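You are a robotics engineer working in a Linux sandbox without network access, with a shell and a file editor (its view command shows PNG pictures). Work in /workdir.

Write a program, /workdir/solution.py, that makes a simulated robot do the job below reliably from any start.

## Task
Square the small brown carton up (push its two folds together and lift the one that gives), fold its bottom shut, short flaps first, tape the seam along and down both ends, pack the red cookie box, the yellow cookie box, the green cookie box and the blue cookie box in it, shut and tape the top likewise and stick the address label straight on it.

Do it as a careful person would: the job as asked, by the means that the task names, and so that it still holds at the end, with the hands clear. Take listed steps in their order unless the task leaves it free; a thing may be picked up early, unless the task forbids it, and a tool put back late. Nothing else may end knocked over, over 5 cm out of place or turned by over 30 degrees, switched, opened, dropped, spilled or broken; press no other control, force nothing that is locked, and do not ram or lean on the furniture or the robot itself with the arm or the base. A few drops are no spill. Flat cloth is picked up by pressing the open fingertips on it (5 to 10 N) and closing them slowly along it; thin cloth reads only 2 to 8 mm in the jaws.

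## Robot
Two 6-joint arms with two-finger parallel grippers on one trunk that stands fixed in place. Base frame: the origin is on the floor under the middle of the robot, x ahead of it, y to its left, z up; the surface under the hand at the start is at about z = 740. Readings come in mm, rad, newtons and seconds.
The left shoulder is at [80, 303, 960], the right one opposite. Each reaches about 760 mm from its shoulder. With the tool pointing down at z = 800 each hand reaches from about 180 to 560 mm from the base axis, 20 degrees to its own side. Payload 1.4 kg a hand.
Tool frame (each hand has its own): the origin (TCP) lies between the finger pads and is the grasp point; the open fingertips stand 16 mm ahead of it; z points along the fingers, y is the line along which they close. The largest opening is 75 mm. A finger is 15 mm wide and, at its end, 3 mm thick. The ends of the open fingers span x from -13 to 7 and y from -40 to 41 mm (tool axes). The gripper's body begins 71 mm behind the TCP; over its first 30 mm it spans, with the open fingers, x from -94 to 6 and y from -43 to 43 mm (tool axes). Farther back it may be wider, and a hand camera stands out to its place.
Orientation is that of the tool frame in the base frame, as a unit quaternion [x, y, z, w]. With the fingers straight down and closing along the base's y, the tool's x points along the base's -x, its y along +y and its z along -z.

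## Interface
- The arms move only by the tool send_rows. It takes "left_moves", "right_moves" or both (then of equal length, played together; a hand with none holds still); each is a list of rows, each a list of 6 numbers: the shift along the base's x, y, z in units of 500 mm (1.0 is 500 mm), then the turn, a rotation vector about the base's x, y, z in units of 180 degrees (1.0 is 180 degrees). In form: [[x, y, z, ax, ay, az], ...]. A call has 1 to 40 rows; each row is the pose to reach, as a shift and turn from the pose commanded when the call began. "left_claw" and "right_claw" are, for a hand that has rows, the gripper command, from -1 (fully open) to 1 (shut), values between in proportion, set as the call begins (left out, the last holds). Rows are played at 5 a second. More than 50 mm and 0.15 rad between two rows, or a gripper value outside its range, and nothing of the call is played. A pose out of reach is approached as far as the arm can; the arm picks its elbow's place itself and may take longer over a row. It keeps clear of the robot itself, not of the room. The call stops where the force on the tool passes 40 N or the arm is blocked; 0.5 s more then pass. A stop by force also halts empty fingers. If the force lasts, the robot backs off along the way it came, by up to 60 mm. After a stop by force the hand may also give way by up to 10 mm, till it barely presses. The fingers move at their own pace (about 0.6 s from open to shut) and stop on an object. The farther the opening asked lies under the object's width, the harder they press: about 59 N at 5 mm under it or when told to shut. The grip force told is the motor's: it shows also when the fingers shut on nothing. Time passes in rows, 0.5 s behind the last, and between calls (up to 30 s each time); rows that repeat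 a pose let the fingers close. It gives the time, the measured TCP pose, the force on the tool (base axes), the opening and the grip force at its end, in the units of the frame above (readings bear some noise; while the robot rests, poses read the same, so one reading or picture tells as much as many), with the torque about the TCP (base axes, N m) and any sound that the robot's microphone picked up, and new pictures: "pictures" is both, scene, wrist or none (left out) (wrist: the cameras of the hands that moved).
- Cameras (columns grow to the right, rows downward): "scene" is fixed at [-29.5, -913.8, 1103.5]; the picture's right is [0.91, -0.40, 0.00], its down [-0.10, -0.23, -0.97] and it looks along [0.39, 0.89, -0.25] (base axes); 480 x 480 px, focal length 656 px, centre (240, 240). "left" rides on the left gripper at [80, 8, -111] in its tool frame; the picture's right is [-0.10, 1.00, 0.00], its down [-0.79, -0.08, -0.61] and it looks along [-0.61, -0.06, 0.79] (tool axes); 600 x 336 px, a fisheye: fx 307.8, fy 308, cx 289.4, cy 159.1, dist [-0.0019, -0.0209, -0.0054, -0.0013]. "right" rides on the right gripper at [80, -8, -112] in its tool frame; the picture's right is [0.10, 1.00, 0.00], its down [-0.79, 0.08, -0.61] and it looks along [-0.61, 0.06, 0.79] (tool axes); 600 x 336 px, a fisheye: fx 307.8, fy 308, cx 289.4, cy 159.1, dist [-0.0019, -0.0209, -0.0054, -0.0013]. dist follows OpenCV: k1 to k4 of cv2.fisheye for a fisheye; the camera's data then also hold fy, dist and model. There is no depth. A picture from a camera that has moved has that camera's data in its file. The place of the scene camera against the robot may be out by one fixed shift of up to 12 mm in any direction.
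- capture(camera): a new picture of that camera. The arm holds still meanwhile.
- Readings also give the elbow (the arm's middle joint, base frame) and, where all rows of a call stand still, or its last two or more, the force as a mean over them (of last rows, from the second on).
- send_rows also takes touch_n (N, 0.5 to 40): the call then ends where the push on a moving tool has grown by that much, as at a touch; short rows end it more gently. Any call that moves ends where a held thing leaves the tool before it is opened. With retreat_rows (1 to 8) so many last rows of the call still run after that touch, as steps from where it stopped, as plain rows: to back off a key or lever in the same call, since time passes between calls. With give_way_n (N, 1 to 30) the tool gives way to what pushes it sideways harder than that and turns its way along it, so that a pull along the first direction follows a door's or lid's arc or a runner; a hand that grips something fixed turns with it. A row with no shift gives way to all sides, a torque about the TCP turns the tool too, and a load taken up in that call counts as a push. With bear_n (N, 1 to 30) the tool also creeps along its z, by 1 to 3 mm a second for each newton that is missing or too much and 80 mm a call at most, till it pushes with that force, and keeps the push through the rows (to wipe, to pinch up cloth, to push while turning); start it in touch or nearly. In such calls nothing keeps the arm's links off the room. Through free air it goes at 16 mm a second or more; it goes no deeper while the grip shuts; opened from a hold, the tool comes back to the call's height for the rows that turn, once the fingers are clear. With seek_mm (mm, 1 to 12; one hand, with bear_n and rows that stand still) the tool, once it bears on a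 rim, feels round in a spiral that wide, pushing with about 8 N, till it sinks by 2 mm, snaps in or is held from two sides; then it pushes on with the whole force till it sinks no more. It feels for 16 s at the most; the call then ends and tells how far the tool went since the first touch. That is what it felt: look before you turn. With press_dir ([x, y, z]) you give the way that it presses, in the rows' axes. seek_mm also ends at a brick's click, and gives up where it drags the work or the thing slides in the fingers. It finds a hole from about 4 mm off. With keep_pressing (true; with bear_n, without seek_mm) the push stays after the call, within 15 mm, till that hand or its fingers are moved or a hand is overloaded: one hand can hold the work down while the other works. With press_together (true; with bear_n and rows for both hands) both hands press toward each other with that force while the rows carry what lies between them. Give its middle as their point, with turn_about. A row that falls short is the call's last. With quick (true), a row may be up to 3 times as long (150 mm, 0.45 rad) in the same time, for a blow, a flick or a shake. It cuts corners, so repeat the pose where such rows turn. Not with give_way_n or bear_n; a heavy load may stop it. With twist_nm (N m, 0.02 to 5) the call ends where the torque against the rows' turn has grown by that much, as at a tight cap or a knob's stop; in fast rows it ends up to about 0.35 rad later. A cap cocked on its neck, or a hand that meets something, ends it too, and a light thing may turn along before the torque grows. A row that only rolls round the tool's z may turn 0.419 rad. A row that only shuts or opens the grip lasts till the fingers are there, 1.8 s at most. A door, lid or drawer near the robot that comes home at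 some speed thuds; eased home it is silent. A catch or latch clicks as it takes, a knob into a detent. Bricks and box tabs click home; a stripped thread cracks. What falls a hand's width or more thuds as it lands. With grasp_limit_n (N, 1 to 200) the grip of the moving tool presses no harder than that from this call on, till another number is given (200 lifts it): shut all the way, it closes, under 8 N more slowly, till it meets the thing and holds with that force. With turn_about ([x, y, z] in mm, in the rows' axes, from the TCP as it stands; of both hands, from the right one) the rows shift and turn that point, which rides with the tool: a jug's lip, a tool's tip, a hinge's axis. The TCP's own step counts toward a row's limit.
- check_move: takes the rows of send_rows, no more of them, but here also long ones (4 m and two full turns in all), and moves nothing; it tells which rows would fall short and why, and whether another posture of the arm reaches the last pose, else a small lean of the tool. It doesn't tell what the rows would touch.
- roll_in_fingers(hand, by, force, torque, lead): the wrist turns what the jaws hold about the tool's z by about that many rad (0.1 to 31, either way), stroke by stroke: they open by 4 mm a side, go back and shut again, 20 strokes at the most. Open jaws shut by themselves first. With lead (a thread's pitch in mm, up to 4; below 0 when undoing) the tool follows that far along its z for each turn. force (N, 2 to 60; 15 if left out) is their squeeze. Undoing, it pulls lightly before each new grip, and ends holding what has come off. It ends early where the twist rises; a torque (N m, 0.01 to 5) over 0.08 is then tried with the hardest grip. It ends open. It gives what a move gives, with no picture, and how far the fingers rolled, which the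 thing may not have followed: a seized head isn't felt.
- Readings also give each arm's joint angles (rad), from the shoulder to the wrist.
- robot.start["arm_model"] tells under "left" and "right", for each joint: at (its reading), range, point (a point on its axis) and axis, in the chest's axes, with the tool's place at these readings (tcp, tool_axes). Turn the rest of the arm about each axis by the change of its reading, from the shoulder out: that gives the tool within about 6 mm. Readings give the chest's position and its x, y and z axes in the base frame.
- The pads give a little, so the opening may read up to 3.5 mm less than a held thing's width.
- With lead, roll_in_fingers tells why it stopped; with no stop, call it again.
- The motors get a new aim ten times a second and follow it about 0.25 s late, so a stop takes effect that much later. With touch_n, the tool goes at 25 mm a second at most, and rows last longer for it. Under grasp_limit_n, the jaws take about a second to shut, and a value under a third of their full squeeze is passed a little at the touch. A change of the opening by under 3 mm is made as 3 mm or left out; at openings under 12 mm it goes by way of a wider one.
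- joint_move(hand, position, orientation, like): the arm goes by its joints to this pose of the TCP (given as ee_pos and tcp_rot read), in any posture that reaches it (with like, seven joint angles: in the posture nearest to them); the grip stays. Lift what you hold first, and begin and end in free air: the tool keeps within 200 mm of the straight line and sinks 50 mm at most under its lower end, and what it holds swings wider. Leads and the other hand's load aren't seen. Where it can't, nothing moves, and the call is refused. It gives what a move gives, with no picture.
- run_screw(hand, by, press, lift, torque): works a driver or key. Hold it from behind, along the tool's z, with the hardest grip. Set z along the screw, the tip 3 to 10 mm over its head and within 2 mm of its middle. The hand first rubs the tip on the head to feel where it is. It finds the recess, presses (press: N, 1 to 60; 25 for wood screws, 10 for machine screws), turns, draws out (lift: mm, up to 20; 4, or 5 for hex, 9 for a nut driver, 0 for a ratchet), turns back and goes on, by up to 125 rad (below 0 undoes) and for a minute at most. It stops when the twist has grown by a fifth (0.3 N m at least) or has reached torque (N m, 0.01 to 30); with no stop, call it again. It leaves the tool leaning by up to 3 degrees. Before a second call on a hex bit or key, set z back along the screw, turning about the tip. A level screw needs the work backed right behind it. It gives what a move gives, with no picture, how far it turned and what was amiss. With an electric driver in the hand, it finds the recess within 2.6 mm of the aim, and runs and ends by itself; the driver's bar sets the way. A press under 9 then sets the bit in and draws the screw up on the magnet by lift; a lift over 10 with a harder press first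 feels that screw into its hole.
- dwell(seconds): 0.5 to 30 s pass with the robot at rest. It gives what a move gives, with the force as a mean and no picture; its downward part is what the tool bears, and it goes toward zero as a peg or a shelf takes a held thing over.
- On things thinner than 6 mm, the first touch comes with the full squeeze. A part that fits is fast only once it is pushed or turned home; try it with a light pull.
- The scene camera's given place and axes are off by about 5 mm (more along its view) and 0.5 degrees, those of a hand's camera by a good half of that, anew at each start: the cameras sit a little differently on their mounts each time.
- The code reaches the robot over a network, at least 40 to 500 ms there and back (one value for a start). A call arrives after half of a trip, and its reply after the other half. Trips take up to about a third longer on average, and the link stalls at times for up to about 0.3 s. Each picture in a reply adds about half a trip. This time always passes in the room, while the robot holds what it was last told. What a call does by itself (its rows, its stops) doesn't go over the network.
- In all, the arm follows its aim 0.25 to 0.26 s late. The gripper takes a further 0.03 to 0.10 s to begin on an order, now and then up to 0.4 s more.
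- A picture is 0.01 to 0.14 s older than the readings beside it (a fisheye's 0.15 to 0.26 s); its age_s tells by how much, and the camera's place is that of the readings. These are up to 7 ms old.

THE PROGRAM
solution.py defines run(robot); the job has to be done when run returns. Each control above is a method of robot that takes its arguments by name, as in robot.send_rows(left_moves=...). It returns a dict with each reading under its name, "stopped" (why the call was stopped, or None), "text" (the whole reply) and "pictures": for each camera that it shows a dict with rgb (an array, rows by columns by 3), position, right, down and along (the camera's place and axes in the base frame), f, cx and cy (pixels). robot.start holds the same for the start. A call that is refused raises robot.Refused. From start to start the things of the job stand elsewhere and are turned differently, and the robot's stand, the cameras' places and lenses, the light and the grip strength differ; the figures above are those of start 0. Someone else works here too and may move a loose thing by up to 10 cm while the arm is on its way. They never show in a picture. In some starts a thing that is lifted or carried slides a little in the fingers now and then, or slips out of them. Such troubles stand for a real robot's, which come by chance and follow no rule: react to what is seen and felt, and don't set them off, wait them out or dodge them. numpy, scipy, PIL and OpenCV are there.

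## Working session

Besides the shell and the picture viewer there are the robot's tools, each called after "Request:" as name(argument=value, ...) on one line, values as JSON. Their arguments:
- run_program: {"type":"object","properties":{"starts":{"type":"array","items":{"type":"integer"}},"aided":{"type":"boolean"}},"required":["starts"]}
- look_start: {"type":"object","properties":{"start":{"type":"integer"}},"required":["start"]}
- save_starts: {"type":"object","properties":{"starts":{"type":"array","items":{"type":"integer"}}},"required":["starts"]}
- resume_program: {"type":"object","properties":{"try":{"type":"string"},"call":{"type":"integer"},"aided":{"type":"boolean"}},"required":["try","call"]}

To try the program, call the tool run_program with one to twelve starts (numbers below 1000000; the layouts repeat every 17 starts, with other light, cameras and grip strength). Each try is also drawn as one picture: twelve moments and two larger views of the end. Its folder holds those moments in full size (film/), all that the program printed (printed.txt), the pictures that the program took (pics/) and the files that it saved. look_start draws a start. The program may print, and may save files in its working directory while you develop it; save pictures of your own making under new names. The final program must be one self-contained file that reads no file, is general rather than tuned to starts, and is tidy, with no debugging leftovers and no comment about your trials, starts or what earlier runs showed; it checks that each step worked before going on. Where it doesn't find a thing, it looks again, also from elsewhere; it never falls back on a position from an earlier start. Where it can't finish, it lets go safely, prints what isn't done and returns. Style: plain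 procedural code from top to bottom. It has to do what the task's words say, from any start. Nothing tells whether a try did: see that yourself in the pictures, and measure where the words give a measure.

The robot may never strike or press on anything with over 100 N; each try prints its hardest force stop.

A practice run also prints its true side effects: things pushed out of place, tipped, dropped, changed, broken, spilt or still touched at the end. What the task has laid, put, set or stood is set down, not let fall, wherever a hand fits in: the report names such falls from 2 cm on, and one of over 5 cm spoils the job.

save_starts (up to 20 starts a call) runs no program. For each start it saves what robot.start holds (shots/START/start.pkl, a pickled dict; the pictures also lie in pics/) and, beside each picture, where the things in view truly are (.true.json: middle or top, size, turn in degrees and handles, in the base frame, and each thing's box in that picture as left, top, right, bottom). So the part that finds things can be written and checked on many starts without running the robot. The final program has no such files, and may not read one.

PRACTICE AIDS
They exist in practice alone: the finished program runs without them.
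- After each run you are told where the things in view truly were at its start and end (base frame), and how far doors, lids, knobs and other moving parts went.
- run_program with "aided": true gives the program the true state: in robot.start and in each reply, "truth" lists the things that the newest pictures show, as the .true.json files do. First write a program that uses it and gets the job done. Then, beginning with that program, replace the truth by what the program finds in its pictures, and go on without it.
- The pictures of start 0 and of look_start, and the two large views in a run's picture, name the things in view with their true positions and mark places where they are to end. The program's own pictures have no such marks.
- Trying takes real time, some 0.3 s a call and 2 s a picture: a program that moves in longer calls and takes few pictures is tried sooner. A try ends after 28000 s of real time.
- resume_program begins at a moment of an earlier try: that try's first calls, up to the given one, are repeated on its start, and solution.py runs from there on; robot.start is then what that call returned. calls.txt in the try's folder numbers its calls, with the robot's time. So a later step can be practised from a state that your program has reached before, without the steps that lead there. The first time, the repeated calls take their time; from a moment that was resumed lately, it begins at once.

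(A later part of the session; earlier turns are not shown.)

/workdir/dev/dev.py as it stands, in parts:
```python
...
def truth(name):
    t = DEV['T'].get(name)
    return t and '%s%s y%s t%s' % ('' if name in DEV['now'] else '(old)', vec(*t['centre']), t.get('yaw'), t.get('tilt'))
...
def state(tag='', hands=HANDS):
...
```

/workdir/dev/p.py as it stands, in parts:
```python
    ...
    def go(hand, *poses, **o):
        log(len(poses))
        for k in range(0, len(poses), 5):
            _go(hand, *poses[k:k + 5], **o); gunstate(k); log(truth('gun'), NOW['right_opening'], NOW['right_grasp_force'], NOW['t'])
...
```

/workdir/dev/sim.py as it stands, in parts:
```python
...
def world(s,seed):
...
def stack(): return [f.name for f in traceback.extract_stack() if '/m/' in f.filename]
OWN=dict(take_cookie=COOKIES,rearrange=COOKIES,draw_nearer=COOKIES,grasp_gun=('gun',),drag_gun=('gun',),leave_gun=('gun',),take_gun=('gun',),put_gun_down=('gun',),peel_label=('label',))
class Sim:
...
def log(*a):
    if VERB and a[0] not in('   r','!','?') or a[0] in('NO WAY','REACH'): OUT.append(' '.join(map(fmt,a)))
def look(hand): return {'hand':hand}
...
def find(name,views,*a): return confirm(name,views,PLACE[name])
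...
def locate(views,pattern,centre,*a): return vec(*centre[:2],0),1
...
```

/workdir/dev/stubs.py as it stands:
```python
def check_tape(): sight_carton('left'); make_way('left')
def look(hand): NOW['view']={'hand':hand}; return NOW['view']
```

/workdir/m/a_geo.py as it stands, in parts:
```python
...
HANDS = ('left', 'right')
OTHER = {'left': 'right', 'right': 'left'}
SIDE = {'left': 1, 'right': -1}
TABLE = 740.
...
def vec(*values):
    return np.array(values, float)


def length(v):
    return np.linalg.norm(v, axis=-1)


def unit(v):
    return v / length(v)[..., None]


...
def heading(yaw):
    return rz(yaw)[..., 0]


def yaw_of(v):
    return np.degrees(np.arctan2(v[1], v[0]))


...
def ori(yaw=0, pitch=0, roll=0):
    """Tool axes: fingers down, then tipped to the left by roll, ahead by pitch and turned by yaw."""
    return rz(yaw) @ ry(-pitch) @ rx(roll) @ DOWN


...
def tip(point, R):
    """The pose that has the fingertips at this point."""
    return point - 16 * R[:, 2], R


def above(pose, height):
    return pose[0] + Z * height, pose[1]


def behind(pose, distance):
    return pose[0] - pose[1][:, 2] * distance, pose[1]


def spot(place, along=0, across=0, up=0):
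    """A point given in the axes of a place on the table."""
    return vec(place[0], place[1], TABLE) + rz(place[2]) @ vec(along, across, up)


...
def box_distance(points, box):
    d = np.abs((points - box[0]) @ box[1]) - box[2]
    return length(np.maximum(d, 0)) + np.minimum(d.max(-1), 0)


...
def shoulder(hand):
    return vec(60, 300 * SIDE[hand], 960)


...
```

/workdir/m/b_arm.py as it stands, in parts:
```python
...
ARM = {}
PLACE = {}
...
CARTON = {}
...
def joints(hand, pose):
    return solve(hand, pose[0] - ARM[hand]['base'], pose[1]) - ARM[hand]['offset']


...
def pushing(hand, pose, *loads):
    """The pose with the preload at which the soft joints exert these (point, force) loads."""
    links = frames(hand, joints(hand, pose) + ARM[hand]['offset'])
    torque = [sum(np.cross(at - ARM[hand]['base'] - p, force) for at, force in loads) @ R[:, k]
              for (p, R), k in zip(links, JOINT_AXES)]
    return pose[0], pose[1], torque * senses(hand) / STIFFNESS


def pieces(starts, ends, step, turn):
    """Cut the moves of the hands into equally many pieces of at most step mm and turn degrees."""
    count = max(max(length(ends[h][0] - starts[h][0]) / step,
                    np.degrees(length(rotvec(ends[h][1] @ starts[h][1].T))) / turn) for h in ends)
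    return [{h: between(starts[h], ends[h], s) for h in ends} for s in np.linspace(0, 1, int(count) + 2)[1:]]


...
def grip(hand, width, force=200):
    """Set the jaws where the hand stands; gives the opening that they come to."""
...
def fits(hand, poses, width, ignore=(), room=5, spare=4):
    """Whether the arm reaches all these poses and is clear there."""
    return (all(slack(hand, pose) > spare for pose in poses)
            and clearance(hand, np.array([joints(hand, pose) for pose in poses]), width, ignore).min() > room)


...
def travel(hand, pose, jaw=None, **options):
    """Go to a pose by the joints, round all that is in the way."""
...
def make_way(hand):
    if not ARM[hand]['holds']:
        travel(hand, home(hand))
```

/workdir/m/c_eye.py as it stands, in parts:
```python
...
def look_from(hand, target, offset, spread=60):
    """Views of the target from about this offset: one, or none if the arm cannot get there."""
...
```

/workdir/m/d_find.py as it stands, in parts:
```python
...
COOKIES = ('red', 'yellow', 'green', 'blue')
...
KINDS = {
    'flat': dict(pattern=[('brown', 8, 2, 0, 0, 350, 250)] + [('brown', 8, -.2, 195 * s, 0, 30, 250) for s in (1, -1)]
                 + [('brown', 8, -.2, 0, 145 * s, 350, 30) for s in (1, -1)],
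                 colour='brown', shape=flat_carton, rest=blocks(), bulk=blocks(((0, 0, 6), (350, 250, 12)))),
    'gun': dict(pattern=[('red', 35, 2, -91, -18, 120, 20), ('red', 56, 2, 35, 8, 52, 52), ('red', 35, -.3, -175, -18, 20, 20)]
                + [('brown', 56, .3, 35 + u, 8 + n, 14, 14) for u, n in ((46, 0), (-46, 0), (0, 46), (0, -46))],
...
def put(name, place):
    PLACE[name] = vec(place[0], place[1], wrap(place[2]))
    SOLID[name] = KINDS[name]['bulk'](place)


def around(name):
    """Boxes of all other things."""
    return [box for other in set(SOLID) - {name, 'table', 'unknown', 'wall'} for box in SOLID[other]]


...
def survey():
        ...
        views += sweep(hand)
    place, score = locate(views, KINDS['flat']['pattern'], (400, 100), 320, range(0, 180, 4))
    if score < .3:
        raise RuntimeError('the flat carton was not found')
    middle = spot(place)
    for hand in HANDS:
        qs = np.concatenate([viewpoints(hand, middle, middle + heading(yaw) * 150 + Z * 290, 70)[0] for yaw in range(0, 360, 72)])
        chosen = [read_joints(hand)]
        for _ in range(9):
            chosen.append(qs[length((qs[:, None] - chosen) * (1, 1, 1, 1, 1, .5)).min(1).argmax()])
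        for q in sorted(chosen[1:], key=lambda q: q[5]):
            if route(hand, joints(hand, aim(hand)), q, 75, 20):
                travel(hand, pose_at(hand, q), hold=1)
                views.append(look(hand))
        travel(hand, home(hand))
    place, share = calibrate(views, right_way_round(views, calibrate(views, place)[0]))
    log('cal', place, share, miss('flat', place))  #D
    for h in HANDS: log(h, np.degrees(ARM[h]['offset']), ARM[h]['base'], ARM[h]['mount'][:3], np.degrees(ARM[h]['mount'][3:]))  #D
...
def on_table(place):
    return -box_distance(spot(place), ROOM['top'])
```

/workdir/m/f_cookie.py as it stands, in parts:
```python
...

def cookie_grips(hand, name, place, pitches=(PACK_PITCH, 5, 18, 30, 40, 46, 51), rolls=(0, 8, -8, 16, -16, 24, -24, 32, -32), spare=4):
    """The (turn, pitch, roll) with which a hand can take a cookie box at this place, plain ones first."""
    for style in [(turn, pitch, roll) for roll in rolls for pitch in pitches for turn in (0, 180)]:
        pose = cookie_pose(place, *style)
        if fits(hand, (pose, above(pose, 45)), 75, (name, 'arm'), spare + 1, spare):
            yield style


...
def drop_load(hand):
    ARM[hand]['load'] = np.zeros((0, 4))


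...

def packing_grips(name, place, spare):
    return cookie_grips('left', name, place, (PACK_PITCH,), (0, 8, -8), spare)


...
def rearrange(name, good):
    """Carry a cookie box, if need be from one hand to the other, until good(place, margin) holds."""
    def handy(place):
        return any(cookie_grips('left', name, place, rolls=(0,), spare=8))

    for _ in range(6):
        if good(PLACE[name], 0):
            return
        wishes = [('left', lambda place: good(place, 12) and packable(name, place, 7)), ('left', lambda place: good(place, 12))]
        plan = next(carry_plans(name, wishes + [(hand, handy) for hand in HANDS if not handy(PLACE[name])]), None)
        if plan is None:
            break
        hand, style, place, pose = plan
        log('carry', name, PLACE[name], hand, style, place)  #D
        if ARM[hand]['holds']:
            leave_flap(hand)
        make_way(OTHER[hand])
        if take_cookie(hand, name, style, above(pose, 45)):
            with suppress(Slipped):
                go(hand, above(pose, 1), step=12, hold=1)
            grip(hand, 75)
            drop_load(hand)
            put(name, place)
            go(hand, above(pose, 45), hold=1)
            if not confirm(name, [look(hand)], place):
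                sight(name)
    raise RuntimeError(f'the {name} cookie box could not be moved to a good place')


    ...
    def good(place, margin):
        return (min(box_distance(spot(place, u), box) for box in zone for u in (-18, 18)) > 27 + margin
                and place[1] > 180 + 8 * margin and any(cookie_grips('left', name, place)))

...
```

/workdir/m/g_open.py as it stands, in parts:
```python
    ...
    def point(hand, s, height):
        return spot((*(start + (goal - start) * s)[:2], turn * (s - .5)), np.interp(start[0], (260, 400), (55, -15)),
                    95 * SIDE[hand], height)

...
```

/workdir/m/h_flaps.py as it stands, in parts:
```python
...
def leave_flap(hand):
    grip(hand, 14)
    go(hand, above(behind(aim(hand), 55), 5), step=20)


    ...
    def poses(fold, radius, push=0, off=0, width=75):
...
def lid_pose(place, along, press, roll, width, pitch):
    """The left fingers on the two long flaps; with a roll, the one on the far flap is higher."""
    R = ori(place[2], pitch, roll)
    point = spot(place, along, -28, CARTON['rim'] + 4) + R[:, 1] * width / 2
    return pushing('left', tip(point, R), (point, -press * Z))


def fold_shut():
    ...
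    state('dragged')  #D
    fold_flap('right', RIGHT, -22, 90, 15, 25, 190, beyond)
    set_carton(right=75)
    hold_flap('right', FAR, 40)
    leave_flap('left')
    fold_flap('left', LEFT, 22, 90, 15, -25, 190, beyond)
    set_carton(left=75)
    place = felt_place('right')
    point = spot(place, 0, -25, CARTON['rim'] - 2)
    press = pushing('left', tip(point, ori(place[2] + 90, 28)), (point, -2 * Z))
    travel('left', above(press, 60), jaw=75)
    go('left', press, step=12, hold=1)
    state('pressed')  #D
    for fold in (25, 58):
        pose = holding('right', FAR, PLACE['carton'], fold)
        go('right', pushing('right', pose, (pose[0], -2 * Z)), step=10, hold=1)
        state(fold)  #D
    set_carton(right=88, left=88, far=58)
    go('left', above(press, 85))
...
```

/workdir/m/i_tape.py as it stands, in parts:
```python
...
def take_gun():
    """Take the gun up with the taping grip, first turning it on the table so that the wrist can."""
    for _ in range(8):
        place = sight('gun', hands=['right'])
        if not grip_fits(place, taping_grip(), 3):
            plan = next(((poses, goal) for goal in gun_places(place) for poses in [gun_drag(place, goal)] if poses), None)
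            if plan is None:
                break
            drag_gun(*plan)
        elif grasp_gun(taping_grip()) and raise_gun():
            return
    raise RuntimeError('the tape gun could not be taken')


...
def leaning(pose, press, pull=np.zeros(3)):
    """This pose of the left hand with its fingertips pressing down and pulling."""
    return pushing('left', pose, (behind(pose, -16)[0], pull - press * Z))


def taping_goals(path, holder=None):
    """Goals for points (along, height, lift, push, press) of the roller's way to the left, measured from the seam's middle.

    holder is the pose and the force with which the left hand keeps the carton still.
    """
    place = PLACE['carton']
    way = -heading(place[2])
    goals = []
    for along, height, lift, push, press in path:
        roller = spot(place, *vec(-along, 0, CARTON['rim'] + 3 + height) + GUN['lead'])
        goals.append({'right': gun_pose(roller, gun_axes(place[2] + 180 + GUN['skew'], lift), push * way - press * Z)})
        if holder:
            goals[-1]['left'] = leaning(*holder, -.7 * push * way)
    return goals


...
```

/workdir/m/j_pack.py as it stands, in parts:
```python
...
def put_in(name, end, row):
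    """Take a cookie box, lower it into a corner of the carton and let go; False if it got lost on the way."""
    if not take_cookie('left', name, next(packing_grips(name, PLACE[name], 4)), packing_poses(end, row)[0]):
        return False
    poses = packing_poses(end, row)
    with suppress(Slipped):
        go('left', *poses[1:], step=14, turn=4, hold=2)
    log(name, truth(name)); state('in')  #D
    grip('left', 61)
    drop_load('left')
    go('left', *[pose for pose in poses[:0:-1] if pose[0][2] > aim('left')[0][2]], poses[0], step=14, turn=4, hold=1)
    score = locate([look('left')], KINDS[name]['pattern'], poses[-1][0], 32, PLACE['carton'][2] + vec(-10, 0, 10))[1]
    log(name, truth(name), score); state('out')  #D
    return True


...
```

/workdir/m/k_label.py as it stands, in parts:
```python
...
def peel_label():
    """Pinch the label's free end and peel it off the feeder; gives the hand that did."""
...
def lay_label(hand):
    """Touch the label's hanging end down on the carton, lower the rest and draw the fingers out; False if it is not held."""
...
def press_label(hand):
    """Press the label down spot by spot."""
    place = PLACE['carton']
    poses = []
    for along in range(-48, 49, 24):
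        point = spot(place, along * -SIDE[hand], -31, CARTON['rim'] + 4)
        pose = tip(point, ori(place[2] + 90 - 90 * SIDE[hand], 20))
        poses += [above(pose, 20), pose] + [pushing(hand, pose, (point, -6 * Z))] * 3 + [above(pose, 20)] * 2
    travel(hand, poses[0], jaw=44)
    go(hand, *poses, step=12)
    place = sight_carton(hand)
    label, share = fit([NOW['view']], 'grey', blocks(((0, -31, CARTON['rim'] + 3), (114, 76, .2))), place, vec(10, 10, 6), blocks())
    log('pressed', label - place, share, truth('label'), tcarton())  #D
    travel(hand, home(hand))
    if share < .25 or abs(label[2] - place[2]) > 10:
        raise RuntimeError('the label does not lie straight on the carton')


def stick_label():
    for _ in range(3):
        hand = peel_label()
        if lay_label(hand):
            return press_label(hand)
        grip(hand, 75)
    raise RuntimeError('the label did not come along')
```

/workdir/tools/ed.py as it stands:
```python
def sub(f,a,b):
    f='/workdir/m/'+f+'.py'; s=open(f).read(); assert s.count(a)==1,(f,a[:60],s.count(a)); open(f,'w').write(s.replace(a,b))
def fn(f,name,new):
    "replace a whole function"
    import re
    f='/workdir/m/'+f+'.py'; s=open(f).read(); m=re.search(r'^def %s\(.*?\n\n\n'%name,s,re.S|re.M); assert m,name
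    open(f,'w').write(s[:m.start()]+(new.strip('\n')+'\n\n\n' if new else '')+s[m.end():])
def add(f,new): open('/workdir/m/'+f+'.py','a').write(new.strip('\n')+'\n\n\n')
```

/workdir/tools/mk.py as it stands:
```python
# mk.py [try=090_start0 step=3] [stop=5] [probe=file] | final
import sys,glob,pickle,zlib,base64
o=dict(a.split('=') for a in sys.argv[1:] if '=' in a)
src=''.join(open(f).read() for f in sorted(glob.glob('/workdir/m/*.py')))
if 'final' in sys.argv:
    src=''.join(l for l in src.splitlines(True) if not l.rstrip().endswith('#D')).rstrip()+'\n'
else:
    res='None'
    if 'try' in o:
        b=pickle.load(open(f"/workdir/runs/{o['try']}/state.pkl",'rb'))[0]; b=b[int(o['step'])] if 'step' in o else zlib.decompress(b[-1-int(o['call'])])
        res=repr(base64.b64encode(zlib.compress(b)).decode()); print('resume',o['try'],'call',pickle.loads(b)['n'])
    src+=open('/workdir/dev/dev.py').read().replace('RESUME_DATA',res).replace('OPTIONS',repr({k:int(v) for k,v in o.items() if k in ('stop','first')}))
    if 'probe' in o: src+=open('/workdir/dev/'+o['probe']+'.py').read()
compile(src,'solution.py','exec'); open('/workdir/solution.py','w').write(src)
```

View /workdir/view/a.png

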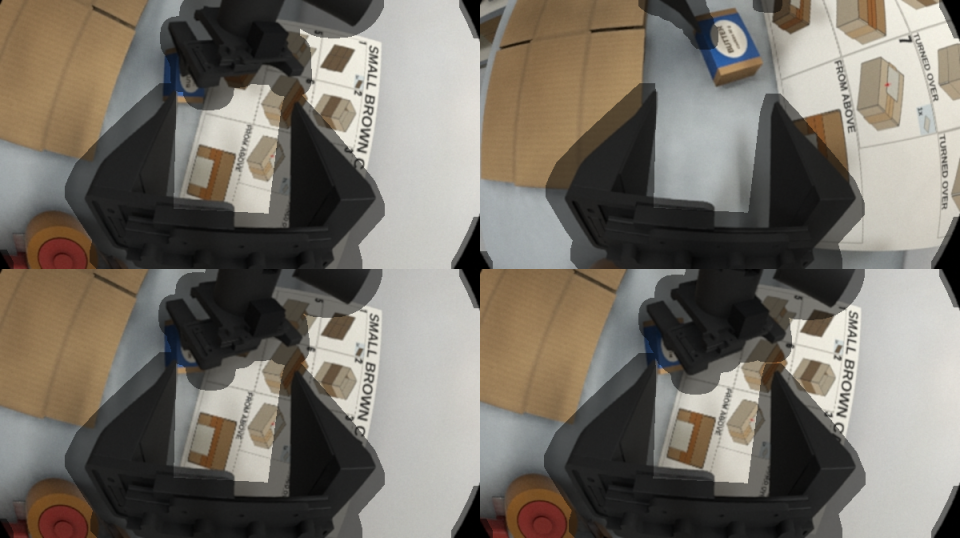

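```bash
cd /workdir && cat > /tmp/a.py <<'EOF'
exec(open('tools/ed.py').read())
fn('d_find','sight','''
def table_views(hands):
    views = []
    for hand in hands:
        for other in set(hands) - {hand}:
            make_way(other)
        for x, y in ((300, 430), (520, 350), (520, 80), (330, 120)):
            views += look_from(hand, vec(x, y * SIDE[hand], TABLE), vec(-100, 0, 330))
    return views


def near_views(target, hands):
    """Yields a growing list of views that the nearest of these hands takes of a point."""
    hand, *others = sorted(hands, key=lambda hand: length(target - shoulder(hand)))
    for other in others:
        make_way(other)
    views = []
    for turn in (0, 60, -60):
        views += look_from(hand, target, heading(yaw_of(shoulder(hand) - target) + turn) * 130 + Z * 300)
        if views:
            yield views


def sight(name, yaws=range(0, 360, 5), hands=HANDS):
    """Look at a thing again with a free hand: from near by, from elsewhere and at last all over the table."""
    hands = [hand for hand in hands if not ARM[hand]['holds']]
    for lost in (False, True):
        place = locate(table_views(hands), KINDS[name]['pattern'], (400, 50), 640, yaws)[0] if lost else PLACE[name]
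        target = spot(place, up=KINDS[name].get('top', 0) * .6)
        if any(find(name, views, target, 150, yaws) for views in near_views(target, hands)):
            return PLACE[name]
    raise RuntimeError(f'the {name} was not found')
''')
sub('f_cookie',"rolls=(0, 8, -8, 16, -16, 24, -24, 32, -32)","rolls=(0, 8, -8, 16, -16)")
sub('f_cookie','''def packing_grips(''','''def cookie_room(name, place):
    rim = np.array([spot(place, u, n, 8) for u in (-42, -14, 14, 42) for n in (-27, 0, 27)])
    return min(box_distance(rim, box).min() for box in around(name))


def draw_plans(name):
    """Ways to draw a cookie box over the table with shut fingers on its top, as (hand, first pose, step)."""
    def merit(step):
        gripped = any(any(cookie_grips(hand, name, place + step, spare=8)) for hand in HANDS)
        return 200 * gripped + 2 * min(cookie_room(name, place + step), 30) - length((place + step)[:2] - (410, 300))

    place = PLACE[name]
    steps = [step for far in (35, 55, 80, 110) for step in heading(np.arange(0, 360, 20)) * far if on_table(place + step) > 0
             and min(cookie_room(name, place + step * s) for s in (.25, .5, .75, 1)) > min(8, cookie_room(name, place) - 1)]
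    for step in sorted(steps, key=merit, reverse=True):
        for turn, pitch, roll in [(0, 5, 0), (0, 25, 0)] + [(90 * s, 0, -slant * s) for slant in (0, 20, 32, 40) for s in (1, -1)]:
            for hand in HANDS:
                out = yaw_of(spot(place) - shoulder(hand))
                pose = tip(spot(place, up=38), ori(out + turn, pitch, roll))
                if fits(hand, [(pose[0] + by + Z * up, pose[1]) for by in (0, step) for up in (0, 35)], 0, (name, 'arm')):
                    yield hand, pose, step


def draw_cookie(name):
    """Draw a cookie box that no hand can grasp to a better place."""
    plan = next(draw_plans(name), None)
    if plan is None:
        raise RuntimeError(f'the {name} cookie box is out of reach')
    hand, pose, step = plan
    log('draw', name, PLACE[name], hand, step, np.degrees(joints(hand, pose)))  #D
    free_hand(hand)
    travel(hand, above(pose, 35), jaw=0, hold=1)
    way = [leaning((pose[0] + step * s + 4 * Z, pose[1]), 4, unit(step) * (s > 0), hand) for s in np.linspace(0, 1, 5)]
    go(hand, way[0], step=10, hold=1)
    go(hand, *way, step=8, hold=2)
    go(hand, (pose[0] + step + 45 * Z, pose[1]))
    put(name, PLACE[name] + step)
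    sight(name)


def free_hand(hand):
    if ARM[hand]['holds']:
        leave_flap(hand)
    make_way(OTHER[hand])


def packing_grips(''')
sub('f_cookie','''        if plan is None:
            break
''','''        if plan is None:
            draw_cookie(name)
            continue
''')
sub('f_cookie','''        if ARM[hand]['holds']:
            leave_flap(hand)
        make_way(OTHER[hand])
        if take''','''        free_hand(hand)
        if take''')
sub('f_cookie',"    for _ in range(6):\n        if good(","    for _ in range(9):\n        if good(")
sub('f_cookie',"leaning((pose[0] + step * s + 4 * Z, pose[1]), 4, unit(step) * (s > 0), hand)","leaning(hand, (pose[0] + step * s + 4 * Z, pose[1]), 4, unit(step) * (s > 0))")
fn('i_tape','leaning','')
s=open('m/i_tape.py').read().replace("leaning(*holder","leaning('left', *holder"); open('m/i_tape.py','w').write(s)
sub('b_arm','''def pieces(''','''def leaning(hand, pose, press, pull=np.zeros(3)):
    """The pose with its fingertips pressing down and pulling."""
    return pushing(hand, pose, (behind(pose, -16)[0], pull - press * Z))


def pieces(''')
sub('h_flaps',"    return pushing('left', tip(point, R), (point, -press * Z))","    return leaning('left', tip(point, R), press)")
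sub('h_flaps','''    point = spot(place, 0, -25, CARTON['rim'] - 2)
    press = pushing('left', tip(point, ori(place[2] + 90, 28)), (point, -2 * Z))
''','''    press = leaning('left', tip(spot(place, 0, -25, CARTON['rim'] - 2), ori(place[2] + 90, 28)), 2)
''')
sub('k_label','''        point = spot(place, along * -SIDE[hand], -31, CARTON['rim'] + 4)
        pose = tip(point, ori(place[2] + 90 - 90 * SIDE[hand], 20))
        poses += [above(pose, 20), pose] + [pushing(hand, pose, (point, -6 * Z))] * 3''','''        pose = tip(spot(place, along * -SIDE[hand], -31, CARTON['rim'] + 4), ori(place[2] + 90 - 90 * SIDE[hand], 20))
        poses += [above(pose, 20), pose] + [leaning(hand, pose, 6)] * 3''')
EOF
python3 /tmp/a.py; sed -i 's/draw_nearer=/draw_cookie=/' dev/sim.py; STOP=2 V=1 python3 dev/sim.py "[16,4]" "[0]" | grep -v "^   seat" | cut -c1-150 | head -30;  STOP=2 python3 dev/sim.py "[16,9,4,1,3,13]" "[1,2,3,4]" | cut -c1-170
```

```text
16.0 ok n34 2s | carry green [387. 268. 102.] left (0, -8, 0) [376.7 432.9 18.5]
   took green (0, -8, 0) 54 None
   draw blue [680. -14. 97.] right [-40. 69.3 0. ] [29.2 74.3 42.6 23.2 92.9 -86.6]
   carry blue [640.1 55. 98.1] left (180, 46, 8) [409. 346. 126.7]
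   took blue (180, 46, 8) 54 None
4.0 ok n34 2s | carry yellow [543. 223. 1.] left (0, 5, 0) [373.8 471.6 96.2]
   took yellow (0, 5, 0) 54 None
   draw green [688. 219. 95.] left [-103.4 37.6 0. ] [2.7 64.9 56.6 26.6 87.5 86. ]
   carry blue [632. -95. -161.] right (180, 51, 0) [318.1 335.6 82.8]
   took blue (180, 51, 0) 54 None
16.1 ok n27 2s | 
16.2 FAIL 1 the blue cookie box is out of reach ['make_room', 'rearrange'] n9 1s | 
16.3 ok n43 2s | 
16.4 ok n34 2s | 
9.1 FAIL 1 the green cookie box is out of reach ['make_room', 'rearrange'] n0 2s | 
9.2 ok n27 1s | 
9.3 ok n27 1s | 
9.4 ok n36 1s | 
4.1 ok n27 1s | 
4.2 ok n36 1s | 
4.3 ok n36 1s | 
4.4 ok n27 1s | 
1.1 ok n18 1s | 
1.2 ok n27 1s | 
1.3 ok n27 1s | 
1.4 ok n18 1s | 
3.1 ok n36 1s | 
3.2 ok n36 1s | 
3.3 ok n27 1s | 
3.4 ok n45 1s | 
13.1 ok n36 1s | 
13.2 ok n36 1s | 
13.3 ok n36 1s | 
13.4 ok n36 1s | 
```

```bash
cd /workdir && cat > /tmp/a.py <<'EOF'
__name__='x'
exec(open('/workdir/dev/sim.py').read())
for a,n in (((16,2),'blue'),((9,1),'green')):
    world(*a); print(a,{k:PLACE[k].round() for k in COOKIES+('leaflet','flat')},cookie_room(n,PLACE[n]),on_table(PLACE[n]))
for s in range(17):
    world(s,0); print(s,[(PLACE[k].round().astype(int).tolist(),next(cookie_grips('left',k,PLACE[k]),None),round(cookie_room(k,PLACE[k]))) for k in COOKIES if not any(cookie_grips('left',k,PLACE[k],rolls=(0,)))])
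EOF
tools/o
```

```text
(16, 2) {'red': array([483., 407., -52.]), 'yellow': array([633., 290., 174.]), 'green': array([401., 304.,  68.]), 'blue': array([697.,  -2., 178.]), 'leaflet': array([860., -82.,  -2.]), '
(9, 1) {'red': array([ 480.,   63., -118.]), 'yellow': array([377., 460., 172.]), 'green': array([191., 355.,  91.]), 'blue': array([ 474.,  347., -126.]), 'leaflet': array([699., 105.,  -1.
0 []
1 []
2 [([-13, 564, 147], None, 55), ([190, 652, 44], None, 87), ([161, 486, 8], None, 10)]
3 []
4 [([688, 219, 95], None, 73), ([632, -95, -161], None, 23)]
5 []
6 []
7 []
8 [([600, 201, -85], (0, 18, 8), 29)]
9 [([231, 376, 103], (180, -8, -8), 56)]
10 []
11 [([615, 229, -90], (0, 30, 8), 8)]
12 []
13 []
14 []
15 []
16 [([680, -14, 97], None, 26)]
```

```bash
cd /workdir && cat > /tmp/a.py <<'EOF'
exec(open('tools/ed.py').read())
sub('f_cookie','''        for turn, pitch, roll in [(0, 5, 0), (0, 25, 0)] + [(90 * s, 0, -slant * s) for slant in (0, 20, 32, 40) for s in (1, -1)]:
            for hand in HANDS:
                out = yaw_of(spot(place) - shoulder(hand))
                pose = tip(spot(place, up=38), ori(out + turn, pitch, roll))
                if fits(hand, [(pose[0] + by + Z * up, pose[1]) for by in (0, step) for up in (0, 35)], 0, (name, 'arm')):
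                    yield hand, pose, step
''','''        for slant, off in ((0, 0), (20, 0), (32, 0), (-15, 0), (39, 0), (39, -15), (-15, 15), (-30, 15)):
            for hand, side in ((hand, side) for hand in HANDS for side in (1, -1)):
                out = yaw_of(spot(place) - shoulder(hand))
                pose = tip(spot(place, up=38) + heading(out) * off, ori(out + 90 * side, 0, -slant * side))
                if fits(hand, [(pose[0] + by + Z * up, pose[1]) for by in (0, step) for up in (0, 35)], 0, (name, 'arm')):
                    yield hand, pose, step
''')
sub('k_label','''        hand = peel_label()
        if lay_label(hand):
            return press_label(hand)
        grip(hand, 75)
''','''        with suppress(Slipped):
            hand = peel_label()
            if lay_label(hand):
                return press_label(hand)
        for hand in HANDS:
            grip(hand, 75)
            drop_load(hand)
''')
sub('j_pack','''    score = locate([look('left')], KINDS[name]['pattern'], poses[-1][0], 32, PLACE['carton'][2] + vec(-10, 0, 10))[1]
    log(name, truth(name), score); state('out')  #D
''','''    log(name, truth(name), locate([look('left')], KINDS[name]['pattern'], poses[-1][0], 32, PLACE['carton'][2] + vec(-10, 0, 10))[1]); state('out')  #D
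''')
EOF
python3 /tmp/a.py; STOP=2 python3 dev/sim.py "[16,9]" "[1,2]" | cut -c1-170; python3 dev/sim.py "[1,4,16]" "[0]"; python3 tools/mk.py
```

```text
16.1 ok n27 2s | 
16.2 FAIL 1 the blue cookie box is out of reach ['make_room', 'rearrange'] n9 1s | 
9.1 ok n34 3s | 
9.2 ok n27 1s | 
1.0 ok n343 21s | 
4.0 ok n351 21s | 
16.0 ok n359 22s | turn_over r gun=-1; turn_over r gun=-3
```

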